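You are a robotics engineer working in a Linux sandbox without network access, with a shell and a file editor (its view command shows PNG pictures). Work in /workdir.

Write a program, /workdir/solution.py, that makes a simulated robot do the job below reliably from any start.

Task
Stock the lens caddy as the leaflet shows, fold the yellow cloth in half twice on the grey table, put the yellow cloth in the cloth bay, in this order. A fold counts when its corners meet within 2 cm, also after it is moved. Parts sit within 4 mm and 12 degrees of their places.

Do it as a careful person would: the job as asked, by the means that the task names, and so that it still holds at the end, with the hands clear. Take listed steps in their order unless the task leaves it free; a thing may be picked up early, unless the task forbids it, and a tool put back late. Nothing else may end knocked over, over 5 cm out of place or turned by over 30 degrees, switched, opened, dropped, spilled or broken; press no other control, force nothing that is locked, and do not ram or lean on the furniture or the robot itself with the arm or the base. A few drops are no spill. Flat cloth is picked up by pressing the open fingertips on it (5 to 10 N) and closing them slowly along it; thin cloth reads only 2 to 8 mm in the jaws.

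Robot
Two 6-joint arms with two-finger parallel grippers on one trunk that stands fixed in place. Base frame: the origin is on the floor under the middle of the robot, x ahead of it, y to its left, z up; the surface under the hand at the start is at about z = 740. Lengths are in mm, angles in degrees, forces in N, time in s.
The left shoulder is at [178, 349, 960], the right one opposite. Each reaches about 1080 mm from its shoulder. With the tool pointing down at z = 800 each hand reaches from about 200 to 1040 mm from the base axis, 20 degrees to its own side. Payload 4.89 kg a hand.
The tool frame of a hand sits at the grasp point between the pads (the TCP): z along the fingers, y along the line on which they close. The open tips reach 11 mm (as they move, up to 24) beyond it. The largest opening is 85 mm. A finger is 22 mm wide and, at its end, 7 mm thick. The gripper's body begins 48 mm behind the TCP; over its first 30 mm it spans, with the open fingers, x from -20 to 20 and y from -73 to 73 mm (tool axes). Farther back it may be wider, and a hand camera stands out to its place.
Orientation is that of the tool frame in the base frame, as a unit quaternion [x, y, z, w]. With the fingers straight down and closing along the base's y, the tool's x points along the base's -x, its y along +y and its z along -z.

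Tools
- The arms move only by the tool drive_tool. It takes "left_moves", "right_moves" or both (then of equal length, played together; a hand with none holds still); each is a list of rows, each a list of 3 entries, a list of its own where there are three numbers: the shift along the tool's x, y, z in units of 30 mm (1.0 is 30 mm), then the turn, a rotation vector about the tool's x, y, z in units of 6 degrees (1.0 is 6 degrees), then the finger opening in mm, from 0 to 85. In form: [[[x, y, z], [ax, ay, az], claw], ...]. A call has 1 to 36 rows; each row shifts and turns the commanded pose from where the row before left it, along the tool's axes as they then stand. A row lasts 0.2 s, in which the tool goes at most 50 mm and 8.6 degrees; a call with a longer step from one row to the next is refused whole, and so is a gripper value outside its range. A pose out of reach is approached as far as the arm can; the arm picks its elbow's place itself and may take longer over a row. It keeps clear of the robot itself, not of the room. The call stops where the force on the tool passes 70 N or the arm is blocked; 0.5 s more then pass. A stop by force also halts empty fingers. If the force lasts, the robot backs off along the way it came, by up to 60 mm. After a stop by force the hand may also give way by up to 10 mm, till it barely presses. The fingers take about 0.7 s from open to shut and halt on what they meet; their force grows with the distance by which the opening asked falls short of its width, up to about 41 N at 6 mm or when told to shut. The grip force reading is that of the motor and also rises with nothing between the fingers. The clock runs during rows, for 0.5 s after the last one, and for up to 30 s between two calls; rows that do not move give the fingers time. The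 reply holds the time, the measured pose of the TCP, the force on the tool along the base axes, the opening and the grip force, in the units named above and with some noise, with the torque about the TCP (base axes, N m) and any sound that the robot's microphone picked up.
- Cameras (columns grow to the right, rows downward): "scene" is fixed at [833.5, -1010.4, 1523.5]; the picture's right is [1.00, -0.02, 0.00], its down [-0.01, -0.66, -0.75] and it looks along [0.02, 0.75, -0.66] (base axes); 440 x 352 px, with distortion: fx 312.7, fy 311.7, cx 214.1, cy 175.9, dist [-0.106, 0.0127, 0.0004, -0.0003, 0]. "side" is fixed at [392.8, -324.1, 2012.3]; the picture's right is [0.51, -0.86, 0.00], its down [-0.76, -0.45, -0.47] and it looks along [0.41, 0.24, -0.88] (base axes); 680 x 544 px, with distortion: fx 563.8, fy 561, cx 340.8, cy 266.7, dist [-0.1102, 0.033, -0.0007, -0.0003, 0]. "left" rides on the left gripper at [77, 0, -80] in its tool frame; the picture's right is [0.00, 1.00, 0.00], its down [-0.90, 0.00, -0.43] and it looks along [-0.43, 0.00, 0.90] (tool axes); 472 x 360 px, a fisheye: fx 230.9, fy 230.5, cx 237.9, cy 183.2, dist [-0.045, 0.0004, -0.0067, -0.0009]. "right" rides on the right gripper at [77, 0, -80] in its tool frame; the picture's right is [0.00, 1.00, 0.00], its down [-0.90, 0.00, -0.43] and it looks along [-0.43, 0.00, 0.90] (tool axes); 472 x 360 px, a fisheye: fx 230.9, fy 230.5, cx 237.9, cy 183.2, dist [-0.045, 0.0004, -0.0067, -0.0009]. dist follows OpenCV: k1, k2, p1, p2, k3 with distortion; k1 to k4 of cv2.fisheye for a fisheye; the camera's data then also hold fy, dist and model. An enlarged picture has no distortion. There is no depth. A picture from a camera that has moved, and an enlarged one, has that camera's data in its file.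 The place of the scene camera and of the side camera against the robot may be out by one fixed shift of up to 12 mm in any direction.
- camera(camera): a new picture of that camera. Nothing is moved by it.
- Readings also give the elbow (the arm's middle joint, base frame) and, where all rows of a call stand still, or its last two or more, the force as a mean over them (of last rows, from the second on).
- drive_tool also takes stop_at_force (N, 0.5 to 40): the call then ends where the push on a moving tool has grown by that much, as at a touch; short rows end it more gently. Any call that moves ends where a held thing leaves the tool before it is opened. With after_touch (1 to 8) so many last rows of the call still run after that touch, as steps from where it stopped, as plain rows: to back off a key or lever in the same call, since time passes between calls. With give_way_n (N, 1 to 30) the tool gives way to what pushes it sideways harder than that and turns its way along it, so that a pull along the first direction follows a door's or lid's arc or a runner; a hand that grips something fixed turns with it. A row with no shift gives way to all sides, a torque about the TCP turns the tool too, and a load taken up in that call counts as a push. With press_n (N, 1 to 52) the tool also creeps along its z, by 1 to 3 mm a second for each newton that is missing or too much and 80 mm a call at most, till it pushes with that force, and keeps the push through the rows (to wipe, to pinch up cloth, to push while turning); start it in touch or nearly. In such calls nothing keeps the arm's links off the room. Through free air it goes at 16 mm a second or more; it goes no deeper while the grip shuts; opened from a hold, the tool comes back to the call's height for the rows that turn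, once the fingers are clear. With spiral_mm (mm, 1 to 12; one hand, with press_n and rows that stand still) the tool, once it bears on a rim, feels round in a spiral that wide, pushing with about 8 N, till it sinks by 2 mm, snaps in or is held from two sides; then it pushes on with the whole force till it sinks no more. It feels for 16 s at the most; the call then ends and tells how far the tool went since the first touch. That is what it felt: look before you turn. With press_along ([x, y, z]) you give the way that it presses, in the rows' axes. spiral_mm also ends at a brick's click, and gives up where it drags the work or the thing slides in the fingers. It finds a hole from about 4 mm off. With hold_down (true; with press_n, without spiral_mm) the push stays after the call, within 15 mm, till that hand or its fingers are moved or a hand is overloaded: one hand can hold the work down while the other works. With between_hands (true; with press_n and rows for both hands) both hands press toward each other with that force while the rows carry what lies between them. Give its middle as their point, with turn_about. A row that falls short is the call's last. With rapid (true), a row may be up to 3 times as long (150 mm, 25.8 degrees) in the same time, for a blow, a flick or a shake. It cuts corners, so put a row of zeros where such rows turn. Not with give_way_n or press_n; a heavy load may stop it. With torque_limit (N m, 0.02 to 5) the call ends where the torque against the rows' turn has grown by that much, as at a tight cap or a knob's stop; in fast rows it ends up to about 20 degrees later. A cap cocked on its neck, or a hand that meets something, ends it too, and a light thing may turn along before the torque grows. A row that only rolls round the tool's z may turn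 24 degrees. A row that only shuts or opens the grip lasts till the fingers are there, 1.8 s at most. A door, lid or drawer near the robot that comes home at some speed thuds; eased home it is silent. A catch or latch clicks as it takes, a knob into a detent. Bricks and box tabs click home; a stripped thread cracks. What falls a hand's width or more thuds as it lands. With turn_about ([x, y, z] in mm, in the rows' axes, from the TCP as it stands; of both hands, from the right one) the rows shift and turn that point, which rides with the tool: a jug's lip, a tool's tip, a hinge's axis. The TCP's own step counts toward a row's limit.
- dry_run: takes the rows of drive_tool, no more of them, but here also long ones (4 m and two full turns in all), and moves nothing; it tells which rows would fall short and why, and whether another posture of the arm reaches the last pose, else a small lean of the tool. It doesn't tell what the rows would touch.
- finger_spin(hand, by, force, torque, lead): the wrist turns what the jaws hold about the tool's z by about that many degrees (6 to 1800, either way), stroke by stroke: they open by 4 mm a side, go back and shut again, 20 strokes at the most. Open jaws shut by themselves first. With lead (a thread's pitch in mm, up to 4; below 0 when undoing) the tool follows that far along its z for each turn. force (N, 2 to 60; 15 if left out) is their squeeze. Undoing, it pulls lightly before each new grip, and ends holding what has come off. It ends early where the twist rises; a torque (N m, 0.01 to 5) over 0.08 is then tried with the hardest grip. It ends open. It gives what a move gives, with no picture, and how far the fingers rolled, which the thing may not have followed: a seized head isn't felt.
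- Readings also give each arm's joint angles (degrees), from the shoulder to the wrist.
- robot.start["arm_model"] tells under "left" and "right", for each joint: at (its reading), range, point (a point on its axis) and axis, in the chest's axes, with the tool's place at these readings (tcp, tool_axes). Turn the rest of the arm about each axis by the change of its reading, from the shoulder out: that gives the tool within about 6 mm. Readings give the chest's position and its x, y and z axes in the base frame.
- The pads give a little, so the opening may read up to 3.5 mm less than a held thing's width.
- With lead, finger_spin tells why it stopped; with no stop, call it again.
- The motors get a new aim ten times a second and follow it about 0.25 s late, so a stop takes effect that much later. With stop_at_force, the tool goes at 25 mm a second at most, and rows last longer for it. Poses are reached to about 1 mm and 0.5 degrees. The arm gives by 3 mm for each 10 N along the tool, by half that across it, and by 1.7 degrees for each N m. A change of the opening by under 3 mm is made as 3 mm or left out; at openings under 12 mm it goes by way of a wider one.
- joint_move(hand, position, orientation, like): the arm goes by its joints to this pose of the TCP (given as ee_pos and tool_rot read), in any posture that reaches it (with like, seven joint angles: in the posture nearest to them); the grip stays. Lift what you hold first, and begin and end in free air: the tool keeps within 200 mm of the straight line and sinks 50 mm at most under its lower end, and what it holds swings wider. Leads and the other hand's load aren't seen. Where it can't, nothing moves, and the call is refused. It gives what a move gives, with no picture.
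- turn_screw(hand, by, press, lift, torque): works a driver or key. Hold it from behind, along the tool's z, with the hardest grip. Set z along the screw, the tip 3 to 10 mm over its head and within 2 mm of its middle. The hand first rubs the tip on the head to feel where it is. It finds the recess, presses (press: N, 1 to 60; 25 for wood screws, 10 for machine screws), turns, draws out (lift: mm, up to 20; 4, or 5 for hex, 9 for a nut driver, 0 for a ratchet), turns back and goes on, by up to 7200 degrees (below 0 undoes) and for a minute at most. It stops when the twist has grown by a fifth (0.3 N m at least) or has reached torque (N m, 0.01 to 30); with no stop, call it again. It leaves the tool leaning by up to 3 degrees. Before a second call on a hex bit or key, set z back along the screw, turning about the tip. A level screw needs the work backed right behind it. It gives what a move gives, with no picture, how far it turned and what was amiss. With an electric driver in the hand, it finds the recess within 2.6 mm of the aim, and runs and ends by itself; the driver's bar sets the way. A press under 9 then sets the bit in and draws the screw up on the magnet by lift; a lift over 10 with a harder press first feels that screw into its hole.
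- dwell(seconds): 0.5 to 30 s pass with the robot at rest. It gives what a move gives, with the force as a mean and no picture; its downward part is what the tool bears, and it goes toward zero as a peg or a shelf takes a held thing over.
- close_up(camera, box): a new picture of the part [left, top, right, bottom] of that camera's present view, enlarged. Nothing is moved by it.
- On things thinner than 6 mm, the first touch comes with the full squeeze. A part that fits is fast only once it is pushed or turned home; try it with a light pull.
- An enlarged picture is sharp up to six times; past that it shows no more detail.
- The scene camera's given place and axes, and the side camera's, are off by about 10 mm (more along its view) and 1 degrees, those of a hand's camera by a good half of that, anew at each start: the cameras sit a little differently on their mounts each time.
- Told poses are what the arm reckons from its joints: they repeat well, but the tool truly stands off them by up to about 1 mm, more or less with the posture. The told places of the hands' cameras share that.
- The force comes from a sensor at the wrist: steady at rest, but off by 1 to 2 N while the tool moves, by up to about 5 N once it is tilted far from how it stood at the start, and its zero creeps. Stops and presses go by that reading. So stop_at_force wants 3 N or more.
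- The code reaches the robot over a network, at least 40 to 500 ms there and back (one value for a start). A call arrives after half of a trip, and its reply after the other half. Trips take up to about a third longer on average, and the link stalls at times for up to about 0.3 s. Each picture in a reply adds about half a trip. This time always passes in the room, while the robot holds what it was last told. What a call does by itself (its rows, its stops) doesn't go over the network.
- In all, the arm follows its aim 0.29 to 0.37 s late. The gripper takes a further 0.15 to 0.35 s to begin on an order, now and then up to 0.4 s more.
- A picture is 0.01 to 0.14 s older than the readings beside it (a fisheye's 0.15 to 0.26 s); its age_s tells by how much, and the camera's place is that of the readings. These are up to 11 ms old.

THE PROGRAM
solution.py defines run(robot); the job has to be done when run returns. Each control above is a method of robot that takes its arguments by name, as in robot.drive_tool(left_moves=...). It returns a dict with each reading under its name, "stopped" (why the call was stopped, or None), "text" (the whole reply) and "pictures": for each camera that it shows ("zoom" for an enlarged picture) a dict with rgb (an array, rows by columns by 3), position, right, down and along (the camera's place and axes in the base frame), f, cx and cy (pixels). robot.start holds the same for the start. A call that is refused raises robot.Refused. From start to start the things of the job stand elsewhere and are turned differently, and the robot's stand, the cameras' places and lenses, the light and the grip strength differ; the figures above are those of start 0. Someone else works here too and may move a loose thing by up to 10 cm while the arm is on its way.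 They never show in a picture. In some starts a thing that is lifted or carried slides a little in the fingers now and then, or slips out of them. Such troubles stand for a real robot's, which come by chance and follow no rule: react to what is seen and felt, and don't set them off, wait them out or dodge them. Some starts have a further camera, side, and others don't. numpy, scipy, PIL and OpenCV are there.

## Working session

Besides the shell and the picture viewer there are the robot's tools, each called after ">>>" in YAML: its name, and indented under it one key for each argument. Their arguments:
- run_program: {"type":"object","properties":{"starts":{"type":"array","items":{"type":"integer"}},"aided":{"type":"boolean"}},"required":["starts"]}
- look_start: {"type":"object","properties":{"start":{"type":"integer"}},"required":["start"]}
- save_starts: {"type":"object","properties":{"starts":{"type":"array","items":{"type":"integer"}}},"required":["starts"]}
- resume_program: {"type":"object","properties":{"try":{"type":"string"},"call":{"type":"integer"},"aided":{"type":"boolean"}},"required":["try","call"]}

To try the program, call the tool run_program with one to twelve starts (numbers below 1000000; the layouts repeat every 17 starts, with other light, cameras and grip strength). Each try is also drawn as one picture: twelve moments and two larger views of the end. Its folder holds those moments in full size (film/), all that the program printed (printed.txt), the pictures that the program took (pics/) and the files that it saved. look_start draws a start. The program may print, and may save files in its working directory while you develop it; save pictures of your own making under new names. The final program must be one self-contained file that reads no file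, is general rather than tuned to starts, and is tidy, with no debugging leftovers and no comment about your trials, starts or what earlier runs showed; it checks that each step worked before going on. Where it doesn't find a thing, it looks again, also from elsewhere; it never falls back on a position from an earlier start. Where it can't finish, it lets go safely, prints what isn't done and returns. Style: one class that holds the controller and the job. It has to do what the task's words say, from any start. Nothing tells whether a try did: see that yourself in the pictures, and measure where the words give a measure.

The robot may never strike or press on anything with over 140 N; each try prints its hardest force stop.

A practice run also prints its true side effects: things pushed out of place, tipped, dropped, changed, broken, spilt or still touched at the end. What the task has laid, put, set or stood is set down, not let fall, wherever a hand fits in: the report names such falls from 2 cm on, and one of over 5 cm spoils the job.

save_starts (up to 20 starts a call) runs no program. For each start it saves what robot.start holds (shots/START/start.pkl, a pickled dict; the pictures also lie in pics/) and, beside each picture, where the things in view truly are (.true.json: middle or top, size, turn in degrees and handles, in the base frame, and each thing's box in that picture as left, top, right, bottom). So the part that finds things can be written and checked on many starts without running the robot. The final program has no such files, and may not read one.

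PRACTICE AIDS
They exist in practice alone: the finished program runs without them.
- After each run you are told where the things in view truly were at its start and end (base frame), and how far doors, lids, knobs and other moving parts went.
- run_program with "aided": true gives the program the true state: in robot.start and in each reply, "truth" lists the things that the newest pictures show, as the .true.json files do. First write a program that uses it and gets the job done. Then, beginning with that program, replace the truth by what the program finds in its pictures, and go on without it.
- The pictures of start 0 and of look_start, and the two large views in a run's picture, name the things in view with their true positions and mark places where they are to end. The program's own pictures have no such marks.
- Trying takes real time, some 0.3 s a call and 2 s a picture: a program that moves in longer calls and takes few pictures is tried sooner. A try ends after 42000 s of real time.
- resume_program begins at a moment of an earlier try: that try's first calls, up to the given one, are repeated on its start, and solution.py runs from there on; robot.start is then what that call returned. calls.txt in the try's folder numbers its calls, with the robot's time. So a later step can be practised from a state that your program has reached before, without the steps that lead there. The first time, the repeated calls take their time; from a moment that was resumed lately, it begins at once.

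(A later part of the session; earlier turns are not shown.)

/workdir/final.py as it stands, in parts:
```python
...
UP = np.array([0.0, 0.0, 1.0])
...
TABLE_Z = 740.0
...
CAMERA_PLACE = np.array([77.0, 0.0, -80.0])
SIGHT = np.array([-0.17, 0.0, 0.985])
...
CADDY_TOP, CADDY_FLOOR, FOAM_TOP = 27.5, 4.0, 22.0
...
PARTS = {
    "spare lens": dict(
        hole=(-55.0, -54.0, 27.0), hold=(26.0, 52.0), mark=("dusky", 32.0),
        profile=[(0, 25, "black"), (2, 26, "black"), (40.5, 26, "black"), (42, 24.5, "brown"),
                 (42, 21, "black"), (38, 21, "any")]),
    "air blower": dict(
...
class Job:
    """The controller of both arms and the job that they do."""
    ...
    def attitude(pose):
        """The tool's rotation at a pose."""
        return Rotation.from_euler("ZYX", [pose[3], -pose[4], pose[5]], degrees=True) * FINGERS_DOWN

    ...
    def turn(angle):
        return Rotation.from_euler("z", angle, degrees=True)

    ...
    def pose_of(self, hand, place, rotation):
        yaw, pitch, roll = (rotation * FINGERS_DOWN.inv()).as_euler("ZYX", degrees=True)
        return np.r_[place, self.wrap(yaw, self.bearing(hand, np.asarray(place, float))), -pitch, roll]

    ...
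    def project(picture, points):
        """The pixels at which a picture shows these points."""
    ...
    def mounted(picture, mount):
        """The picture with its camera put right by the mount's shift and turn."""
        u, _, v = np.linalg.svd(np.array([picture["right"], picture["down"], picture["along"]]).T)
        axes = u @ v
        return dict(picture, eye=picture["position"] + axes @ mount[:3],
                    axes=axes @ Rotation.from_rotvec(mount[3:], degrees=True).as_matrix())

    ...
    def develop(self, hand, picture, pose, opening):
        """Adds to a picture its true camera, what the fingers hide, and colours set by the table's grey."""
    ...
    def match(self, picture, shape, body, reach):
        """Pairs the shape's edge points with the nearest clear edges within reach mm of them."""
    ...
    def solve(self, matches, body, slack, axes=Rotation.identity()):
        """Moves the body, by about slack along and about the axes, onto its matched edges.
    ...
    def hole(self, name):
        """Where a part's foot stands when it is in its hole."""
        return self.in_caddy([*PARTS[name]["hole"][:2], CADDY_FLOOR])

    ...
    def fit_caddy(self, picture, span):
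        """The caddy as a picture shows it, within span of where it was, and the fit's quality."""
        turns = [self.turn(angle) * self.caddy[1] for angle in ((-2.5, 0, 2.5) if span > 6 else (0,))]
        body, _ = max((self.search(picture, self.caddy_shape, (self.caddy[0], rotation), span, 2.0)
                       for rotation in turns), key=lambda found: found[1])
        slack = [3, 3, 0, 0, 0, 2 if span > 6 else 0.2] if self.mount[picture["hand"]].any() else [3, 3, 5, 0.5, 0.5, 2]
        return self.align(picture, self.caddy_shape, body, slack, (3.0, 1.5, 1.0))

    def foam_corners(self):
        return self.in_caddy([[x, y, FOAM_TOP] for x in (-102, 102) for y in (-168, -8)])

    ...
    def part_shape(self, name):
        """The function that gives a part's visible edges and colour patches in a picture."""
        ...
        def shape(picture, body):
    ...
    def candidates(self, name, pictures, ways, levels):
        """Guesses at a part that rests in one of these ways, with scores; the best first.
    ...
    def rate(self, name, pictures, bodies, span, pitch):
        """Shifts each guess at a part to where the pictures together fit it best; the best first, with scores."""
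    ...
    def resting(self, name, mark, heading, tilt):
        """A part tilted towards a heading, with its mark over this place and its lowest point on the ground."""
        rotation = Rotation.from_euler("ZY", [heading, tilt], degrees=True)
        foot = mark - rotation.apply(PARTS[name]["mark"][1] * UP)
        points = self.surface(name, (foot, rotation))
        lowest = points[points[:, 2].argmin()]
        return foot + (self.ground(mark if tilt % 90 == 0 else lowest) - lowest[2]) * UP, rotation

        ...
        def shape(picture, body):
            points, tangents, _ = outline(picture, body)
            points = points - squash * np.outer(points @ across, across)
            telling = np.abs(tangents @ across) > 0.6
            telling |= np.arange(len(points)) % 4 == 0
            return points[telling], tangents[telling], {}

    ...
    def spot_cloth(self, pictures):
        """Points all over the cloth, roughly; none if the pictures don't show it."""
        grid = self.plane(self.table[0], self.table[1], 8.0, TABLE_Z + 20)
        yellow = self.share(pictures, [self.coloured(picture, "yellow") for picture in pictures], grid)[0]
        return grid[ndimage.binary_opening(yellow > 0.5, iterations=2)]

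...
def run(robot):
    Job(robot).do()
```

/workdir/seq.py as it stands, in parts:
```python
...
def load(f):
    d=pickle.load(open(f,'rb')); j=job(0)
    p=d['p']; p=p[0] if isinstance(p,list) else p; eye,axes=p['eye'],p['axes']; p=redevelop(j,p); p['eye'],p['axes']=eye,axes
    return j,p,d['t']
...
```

```bash
cd /workdir; cp -r src src_old_1300; cat t80.py | head -60; cat runs/049_start98/pics/174_zoom.json; ls runs/048_start91 | grep pkl | sed 's/k[0-9]*_//' | sort | uniq -c; cat src/45_spot.py | grep -n "note\|keep"
```

```text
from mock import *
j=mjob(73,True,True)
j.caddy=(np.array([845.,165,740]),j.turn(-86))
j.stocked=set(PARTS)-{'inspection torch'}
j.parts={n:(j.hole(n),Rotation.identity()) for n in j.stocked}
ax=np.array([0.95,0.3,-0.1]); ax/=np.linalg.norm(ax)
rot=Rotation.from_euler('ZY',[j.heading(ax),np.degrees(np.arccos(ax[2]))],degrees=True)
j.parts['inspection torch']=(np.array([767.2,19.5,751.6]),rot)
j.clutter=np.zeros((0,4))
j.lower=lambda pose,step=5.0:(j.go('left',pose),0)[1]
j.fit_held=lambda p:None
j.look=lambda *a:None
j.holds=lambda:j.held is not None
j.unshifted=lambda *a:True
try:
    print(j.take_fallen('inspection torch'))
    j.set_down()
    print(j.parts['inspection torch'][0], j.parts['inspection torch'][1].apply(UP), j.slant)
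    print(j.take_fallen('inspection torch'))
    j.set_down()
    print(j.parts['inspection torch'][0], j.parts['inspection torch'][1].apply(UP), j.slant)
except Exception:
    import traceback; traceback.print_exc()
import time
print('--- flush cases')
for n,(foot,ax) in [('inspection torch',([780,60,751],[1,.07,0])),('lens brush',([670,150,749],[.07,-1,0])),('air blower',([843.9,9.9,760],[.95,-.3,0])),('swab tube',([900,272,752],[-1,-.07,0])),('wipes tin',([900,40,755],[0,1,0]))]:
    j.held=None; j.park('left')
    j.parts={m:(j.hole(m),Rotation.identity()) for m in PARTS}; ax=j.unit(np.array(ax,float))
    j.parts[n]=(np.array(foot,float),Rotation.from_euler('ZY',[j.heading(ax),90],degrees=True))
    t=time.time(); j.take_fallen(n)
    if j.held: j.set_down(); print(j.parts[n][1].apply(UP).round(2)); j.take_fallen(n); j.held and j.set_down()
    print('cpu',time.time()-t)
print('--- 84')
j.held=None; j.park('left'); j.caddy=(np.array([754.,225,740]),j.turn(-79)); j.table=np.array([[507,-690],[991,480.]])
j.parts={m:(j.hole(m),Rotation.identity()) for m in PARTS}
j.parts['inspection torch']=(np.array([667,326,751.]),Rotation.from_euler('ZY',[13.5,90],degrees=True)); t=time.time(); j.take_fallen('inspection torch'); print(time.time()-t)
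{"position": [713.0, 263.1, 1060.5], "right": [0.0427, 0.9991, -0.0004], "down": [0.901, -0.0383, 0.4323], "along": [0.4319, -0.0188, -0.9017], "f": 523.4, "cx": 233.8, "cy": 421.1, "age_s": 0.246}     12 cloth.pkl
     20 free.pkl
      1 state_668.9.pkl
      1 state_770.4.pkl
      1 state_868.7.pkl
      1 state_963.2.pkl
86:        self.note("spot", name, [(round(float(s), 2), b[0].round().tolist()) for s, b in found[:3]])
101:                self.note("fallen?", name, score, body[0], body[1].apply(UP))
125:            self.note("fallen", name, score, body[0], body[1].apply(UP), picture=picture, shape=shape, body=body)
145:            self.note("fit", name, reach, score, quality, found[0], picture=picture, shape=shape, body=found)
189:        self.note("caddy", quality, body[0], body[1].as_euler("ZYX", degrees=True)[0], picture=self.without(picture, self.parts), shape=self.caddy_shape, body=body)
209:        self.note("table", self.table)
```

```bash
cd /workdir; cat > replay.py <<'E'
"""Offline access to the pictures of an unaided run."""
import json,glob,pickle,os,re,sys,numpy as np,cv2
src=''.join(open(f).read() for f in sorted(glob.glob('/workdir/src/[0-9]*.py')))+open('/workdir/src/dev.py').read()
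exec(src)
Job.note=lambda s,*a,**k: print(*[np.round(x,2).tolist() if isinstance(x,(np.ndarray,float)) else x for x in a]) if getattr(s,'loud',0) else None
Job.keep=lambda s,*a:None
for n in 'cl pairs dev_held dev_peek dev_free dev_side dev_step'.split(): setattr(Job,n,lambda s,*a,**k:None)
class R:
    class Refused(Exception): pass
def job(run):
    S=int(run.split('start')[1]); r=R(); r.start=pickle.load(open('/workdir/shots/%d/start.pkl'%S,'rb')); r.seen={}
    j=Job(r); j.run='/workdir/runs/'+run; j.S=S
    seen={}
    for f in glob.glob('/workdir/shots/%d/pics/*.true.json'%S):
        for t in json.load(open(f))['things']: seen[t['name']]=t
    j.seen=seen
    tb=seen['grey table']; tc=np.array(tb.get('top',tb.get('centre')))[:2]; j.table=np.array([tc-[242,585],tc+[242,585]])
    cd=seen['lens caddy']; j.caddy=np.r_[cd['centre'][:2],TABLE_Z],j.turn(cd['yaw'])
    j.files={int(os.path.basename(f).split('_')[0]):f for f in glob.glob(j.run+'/pics/*.png') if not os.path.basename(f).startswith('000')}
    f=j.run+'/mount.pkl'
    if os.path.exists(f): j.mount,j.caddy=pickle.load(open(f,'rb'))
    else:
        nums=sorted(j.files); z=[n for n in nums if 'zoom' in j.files[n]]
        first=z[0]; left=[n for n in nums if n>=first][:8]
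        cal(j,'left',left)
        best=None
        later=[n for n in nums if n>left[-1]][:24]
        # the right hand's views: those aimed at the foam from a mirrored set of poses
        r0=[n for n in later if aimed(j,n)]
        cal(j,'right',r0[:8]); pickle.dump((j.mount,j.caddy),open(f,'wb'))
    return j
def raw(j,n):
    f=j.files[n]; p=json.load(open(f[:-4]+'.json')); p={k:np.array(v) if isinstance(v,list) else v for k,v in p.items()}
    p['rgb']=np.ascontiguousarray(cv2.imread(f)[...,::-1]); return p
def aimed(j,n):
    p=j.mounted(raw(j,n),np.zeros(6)); u=j.project(p,j.foam_corners()); H,W=p['rgb'].shape[:2]
    return 'zoom' in j.files[n] and np.ptp(u,axis=0).max()>0.7*max(H,W) and (u>-40).all() and (u<[W+40,H+40]).all() or 'right' in j.files[n]
def pic(j,n,hand,opening=85.0):
    p=raw(j,n); L=j.lens[hand]
    A=np.array([p[k] for k in('right','down','along')]).T; B=np.array([L[k] for k in('right','down','along')]).T
    rot=Rotation.from_matrix(A@np.linalg.inv(B)); pose=j.pose_of(hand,p['position']-rot.apply(CAMERA_PLACE),rot)
    j.skews[hand]=[]
    out=j.develop(hand,p,pose,opening); out['pose']=pose; return out
def cal(j,hand,nums):
    matches=[]
    for n in nums:
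        p=pic(j,n,hand); body,q=j.fit_caddy(p,26)
        if q>0.55: matches.append(j.match(p,j.caddy_shape,body,1.0))
    slack=[20,20,0,0,0,5,1,1,1,.12,.12,.12]
    body,q=j.solve(matches,j.caddy,slack)
    matches=[j.match(j.mounted(m['picture'],j.mount[hand]),j.caddy_shape,body,1.0) for m in matches]
    body,q=j.solve(matches,body,slack); print('cal',j.S,hand,nums,len(matches),round(q,2),j.mount[hand].round(2),(body[0]-j.caddy[0]).round(1)); j.caddy=body
def draw(j,p,shape,body):
    im=p['rgb'].copy(); pts,_,patches=shape(p,body)
    for u in j.project(p,body[0]+body[1].apply(pts)):
        if np.abs(u).max()<5000: cv2.circle(im,(int(u[0]*16),int(u[1]*16)),14,(255,0,255),-1,cv2.LINE_AA,4)
    for pts in patches.values():
        for u in j.project(p,body[0]+body[1].apply(pts)): cv2.circle(im,(int(u[0]),int(u[1])),1,(0,255,0),-1)
    return im
def tiles(ims,cols,w,out='/tmp/a.png'):
    o=[]
    for im in ims:
        if im.ndim==2: im=np.dstack([im]*3)
        s=w/max(im.shape[:2]); im=cv2.resize(np.ascontiguousarray(im).astype(np.uint8),None,fx=s,fy=s,interpolation=cv2.INTER_CUBIC if s>1 else cv2.INTER_AREA)
        o.append(cv2.copyMakeBorder(im,0,w-im.shape[0],0,w-im.shape[1],0))
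    while len(o)%cols: o.append(o[0]*0)
    cv2.imwrite(out,np.vstack([np.hstack(o[i:i+cols]) for i in range(0,len(o),cols)])[...,::-1])
E
cat > t92.py <<'E'
from replay import *
for s in range(96,108): job('049_start%d'%s)
E
time python3 t92.py
```

```text
cal 96 left [34, 36, 39, 41, 44, 46, 49, 51] 8 0.99 [-1.151e+01  9.100e-01 -3.160e+00  1.000e-01  1.000e-02  1.100e-01] [0.8 0.  0. ]
cal 96 right [58, 60, 63, 65, 68, 70, 73, 75] 8 0.98 [5.11 1.43 4.5  0.02 0.3  0.25] [-1.1 -0.8  0. ]
cal 97 left [34, 36, 39, 41, 45, 47, 50, 52] 8 1.0 [ 2.35  0.78  1.14 -0.12  0.62 -0.16] [0.3 1.5 0. ]
cal 97 right [57, 59, 62, 64, 67, 69, 72] 7 0.99 [-0.22 -3.08  2.33  0.01 -0.14  0.49] [ 0.2 -0.7  0. ]
cal 98 left [34, 36, 39, 41, 44, 46, 49, 51] 7 0.99 [  0.17  -1.64 -17.6   -0.05  -0.32  -0.17] [ 0.8 -0.1  0. ]
cal 98 right [61, 63, 66, 68, 73, 76, 78] 7 1.0 [ 2.88  1.51  4.03 -0.16  0.26  0.17] [-1.1 -0.5  0. ]
cal 99 left [34, 36, 39, 41, 44, 46, 49, 51] 8 0.98 [ -1.58   3.68 -10.13   0.17  -0.1   -0.23] [-0.6  0.3  0. ]
cal 99 right [58, 60, 63, 65, 70, 73, 75] 7 0.99 [-2.18  2.69 -1.21  0.39  0.09  0.27] [ 1.3 -0.5  0. ]
cal 100 left [34, 36, 39, 41, 44, 46, 49, 51] 8 0.99 [ 2.83  2.34  0.92  0.24 -0.29  0.11] [0.5 0.9 0. ]
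cal 100 right [59, 61, 64, 66, 69, 71, 74, 76] 8 1.0 [-1.31  3.52  7.19  0.61  0.12  0.03] [-0.8 -1.1  0. ]
cal 101 left [34, 36, 39, 41, 44, 46, 49, 51] 8 1.0 [ 0.92  4.05 -7.12  0.23  0.13  0.06] [-0.9 -1.5  0. ]
cal 101 right [59, 61, 64, 66, 71, 74] 6 1.0 [-5.11  2.13 -9.35  0.32 -0.05 -0.02] [0.3 2.5 0. ]
cal 102 left [33, 36, 38, 41, 44, 46, 49, 51] 8 1.0 [ 7.25  1.5   3.39 -0.21 -0.29 -0.63] [-0.6 -1.6  0. ]
cal 102 right [56, 58, 61, 63, 66, 68, 71, 73] 8 0.98 [ -4.84   0.9  -10.45  -0.3   -0.     0.42] [0.9 0.8 0. ]
cal 103 left [34, 36, 39, 41, 44, 46, 49, 51] 8 1.0 [ 4.72  0.25 -3.2   0.7  -0.24  0.07] [-0.9 -1.4  0. ]
cal 103 right [61, 63, 66, 68, 71, 73, 76, 78] 8 0.99 [  0.27   1.71 -10.89   0.29   0.15  -0.02] [0.  1.6 0. ]
cal 104 left [34, 36, 39, 42, 45, 47, 50, 52] 8 0.99 [ 0.86  0.58  0.31  0.04 -0.12  0.86] [1.3 0.9 0. ]
cal 104 right [60, 63, 66, 68, 73, 76, 78] 7 1.0 [-3.61  3.04 10.24 -0.08 -0.73 -0.52] [-0.9 -2.6  0. ]
cal 105 left [34, 36, 39, 41, 44, 46, 49, 51] 7 0.99 [ 1.22  0.88 16.71 -0.02 -0.13 -0.06] [ 1.2 -1.5  0. ]
cal 105 right [56, 58, 61, 63, 66, 68, 71, 73] 8 0.99 [-1.27 -5.25 -1.96 -0.06  0.04  0.23] [-1.8  1.2  0. ]
cal 106 left [34, 36, 39, 41, 44, 46, 49, 51] 8 0.99 [-1.9   0.43 -8.59 -0.18  0.18  0.52] [0.3 0.6 0. ]
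cal 106 right [59, 61, 64, 66, 69, 71, 74, 76] 8 1.0 [ 3.62 -5.04 10.9   0.46 -0.02  0.11] [-0.7 -0.7  0. ]
cal 107 left [33, 36, 38, 41, 44, 46, 49, 51] 8 0.99 [-0.99  2.02  1.38 -0.15  0.13 -0.21] [1.3 0.8 0. ]
cal 107 right [61, 63, 66, 68, 73, 76] 6 0.99 [ 0.46  1.37 -0.71  0.2   0.12  0.03] [-0.8 -0.1  0. ]
real	0m43.416s
user	1m7.467s
sys	0m0.938s
```

```bash
cd /workdir; cat > t93.py <<'E'
from replay import *
import time
j=job('049_start98'); j.loud=0
name='spare lens'
ov=[pic(j,n,'left') for n in (128,130,133,135,137,139)]
j.heap=j.spot_cloth(ov)
ways=[(h,90) for h in range(0,360,20)]+[(0,0),(0,180)]
r=PARTS[name]['hole'][2]
c=j.candidates(name,ov,ways,[r+3,FOAM_TOP+r])
for s,b in c[:8]: print(round(s,2),j.mark(name,b).round(),b[1].apply(UP).round(2))
ps=[pic(j,n,'left') for n in (174,176,178)]
# where the views were aimed
for p in ps: print(p['pose'].round(), (p['pose'][:3]+j.attitude(p['pose']).apply(280*SIGHT+CAMERA_PLACE)).round())
mark=ps[0]['pose'][:3]+j.attitude(ps[0]['pose']).apply(280*SIGHT+CAMERA_PLACE)
print('hole',j.hole(name))
ways=[(heading,90) for heading in range(0,360,10)]+[(0,0),(0,180)]
ways+=[(heading,tilt) for tilt in (15,32,50,65,78,102,115,130) for heading in range(0,360,20)]
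guesses=[j.resting(name,mark,*w) for w in ways]
guesses+=[(f+l*UP,r) for f,r in guesses[:36] for l in (-18,10,20)]
shape=j.part_shape(name); t=time.time()
found=j.rate(name,ps,guesses,16,4.0); print(time.time()-t)
ims=[]
for s0,b in found[:10]:
    b0=b
    for reach in (5.,3.,1.5,1.):
        m=[j.match(p,shape,b,reach) for p in ps]; b,q=j.solve(m,b,[5,5,5,8,8,0],b[1])
    s=j.rate(name,ps,[b],0,1.5)[0][0]
    print(round(s0,2),b0[0].round(),b0[1].apply(UP).round(2),'->',b[0].round(),b[1].apply(UP).round(2),round(q,2),round(s,2),round(s*q,3))
    if len(ims)<9: ims+=[draw(j,p,shape,b) for p in ps]
tiles(ims,3,560)
E
python3 t93.py
```

```text
0.39 [761. 262. 788.] [-1.  0.  0.]
0.37 [761. 266. 788.] [-1.  0.  0.]
0.37 [761. 258. 788.] [-1.  0.  0.]
0.36 [757. 266. 772.] [ 0.  0. -1.]
0.35 [765. 266. 772.] [ 0.  0. -1.]
0.34 [785. 266. 788.] [1. 0. 0.]
0.34 [769. 266. 794.] [0. 0. 1.]
0.34 [757. 266. 794.] [0. 0. 1.]
[790. 260. 981.  -2.   0.   0.] [761. 261. 785.]
[743. 220. 980.  68.  22.   0.] [759. 262. 787.]
[746. 302. 978. -72.  22.   0.] [760. 258. 786.]
hole [790.80814477 265.15463793 744.        ]
4.454611301422119
0.35 [785. 279. 770.] [-0.98 -0.17  0.  ] -> [785. 279. 769.] [-0.98 -0.18  0.11] 0.53 0.3 0.157
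0.35 [761. 265. 762.] [0. 0. 1.] -> [764. 265. 763.] [-0.06  0.    1.  ] 0.46 0.28 0.13
0.35 [785. 265. 788.] [-1.  0.  0.] -> [784. 267. 785.] [-1.   -0.03  0.07] 0.54 0.32 0.176
0.34 [765. 272. 768.] [-0.13 -0.22  0.97] -> [768. 272. 764.] [-0.17 -0.25  0.95] 0.45 0.32 0.145
0.34 [781. 265. 769.] [-0.98  0.    0.21] -> [783. 268. 773.] [-0.98 -0.09  0.19] 0.49 0.32 0.157
0.34 [789. 265. 770.] [-1.  0.  0.] -> [789. 268. 771.] [-1.   -0.03 -0.01] 0.45 0.28 0.125
0.34 [768. 270. 768.] [-0.2  -0.17  0.97] -> [768. 273. 764.] [-0.18 -0.25  0.95] 0.45 0.33 0.149
0.34 [761. 262. 768.] [-0.13  0.22  0.97] -> [764. 262. 767.] [-0.19  0.22  0.96] 0.42 0.28 0.118
0.34 [763. 261. 768.] [-0.04  0.25  0.97] -> [764. 263. 765.] [-0.1   0.2   0.97] 0.47 0.3 0.14
0.34 [785. 279. 788.] [-0.98 -0.17  0.  ] -> [784. 279. 785.] [-0.99 -0.15  0.07] 0.45 0.28 0.127
```

View /tmp/a.png

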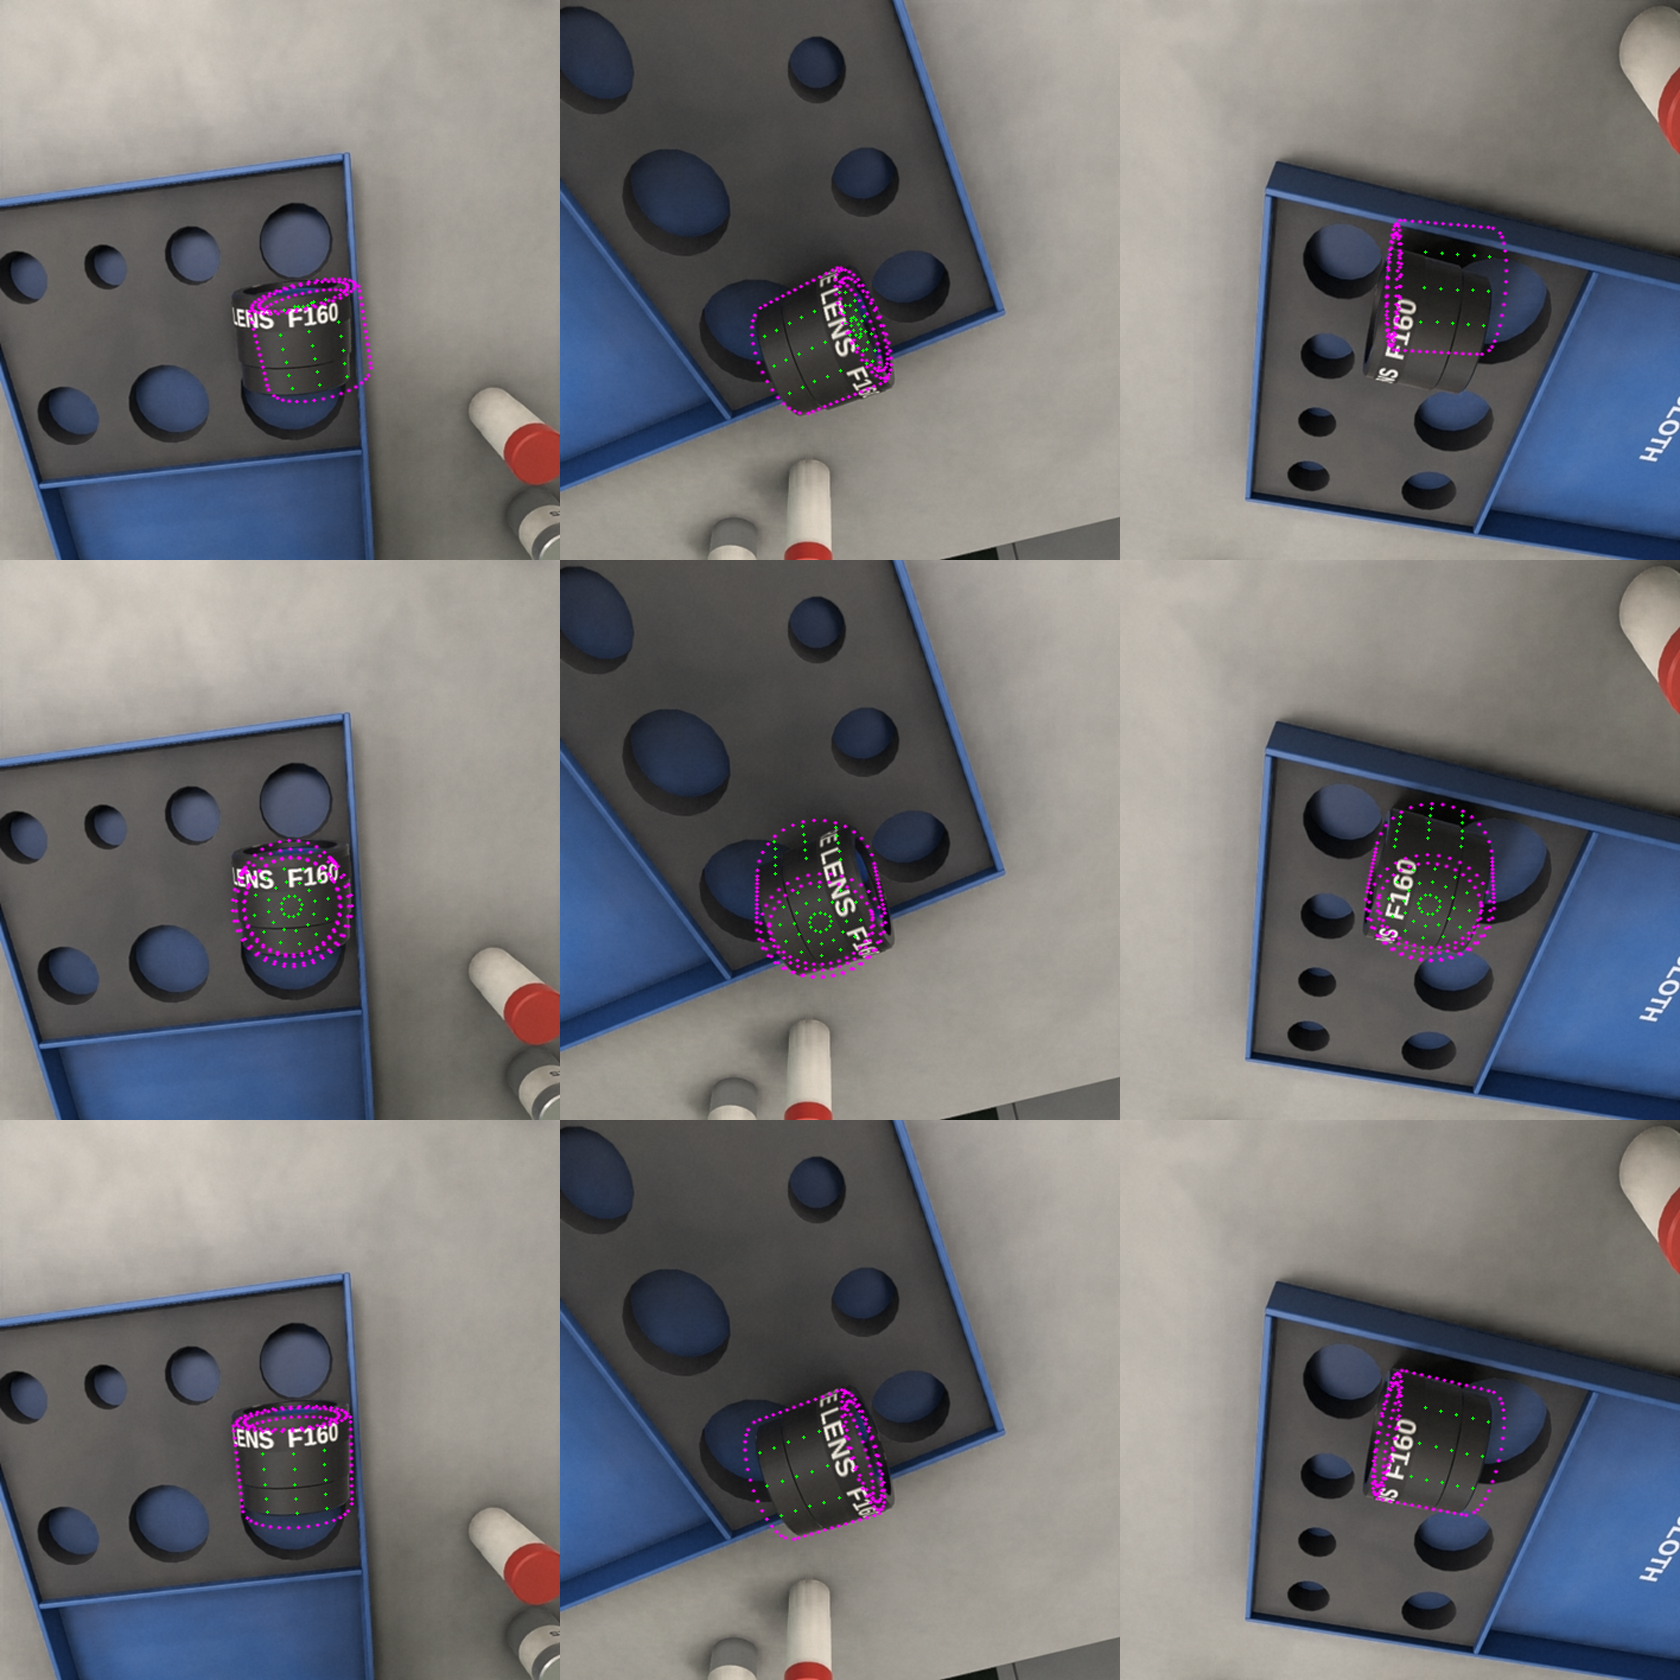

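```bash
cd /workdir; cat > t94.py <<'E'
from replay import *
import time
j=job('049_start98'); j.loud=0
name='spare lens'
ps=[pic(j,n,'left') for n in (174,176,178)]
shape=j.part_shape(name); ims=[]
for x in (776,778,780,782):
  for tilt in (90,):
    b=(np.array([x,266,787.]),Rotation.from_euler('ZY',[182,tilt],degrees=True))
    print(x,[round(j.rate(name,ps,[b],0,p)[0][0],2) for p in (4.,2.5,1.5,1.)],end=' ')
    for reach in (3.,1.5,1.):
        m=[j.match(p,shape,b,reach) for p in ps]; b,q=j.solve(m,b,[5,5,5,8,8,0],b[1])
    s=j.rate(name,ps,[b],0,1.5)[0][0]
    print('->',b[0].round(),b[1].apply(UP).round(2),round(q,2),round(s,2),round(s*q,3))
    if x==778: ims+=[draw(j,p,shape,b) for p in ps]+[draw(j,pic(j,n,'left'),shape,b) for n in (144,146,148)]
tiles(ims,3,600)
E
python3 t94.py; ls runs/*/k*fallen* 2>/dev/null | wc -l;  ls runs/*/k*.pkl | sed 's/.*k[0-9]*_//' | sort | uniq -c; grep -l " fallen " runs/*/log.txt | wc -l
```

```text
776 [np.float64(0.15), np.float64(0.14), np.float64(0.13), np.float64(0.12)] -> [777. 267. 786.] [-1.   -0.04  0.04] 0.47 0.19 0.092
778 [np.float64(0.27), np.float64(0.25), np.float64(0.21), np.float64(0.18)] -> [780. 267. 787.] [-1.   -0.04 -0.01] 0.76 0.33 0.249
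780 [np.float64(0.28), np.float64(0.3), np.float64(0.3), np.float64(0.3)] -> [780. 267. 787.] [-1.   -0.04 -0.  ] 0.8 0.33 0.263
782 [np.float64(0.25), np.float64(0.24), np.float64(0.2), np.float64(0.18)] -> [780. 267. 787.] [-1.   -0.04 -0.  ] 0.79 0.33 0.262
0
      6 apex.pkl
     18 calibration.pkl
   1226 cloth.pkl
      6 flat.pkl
      5 fold1.pkl
    430 free.pkl
      6 heap.pkl
     83 held.pkl
    133 part.pkl
     12 stereo.pkl
     10 survey.pkl
      4 target.pkl
      6 tri.pkl
21
```

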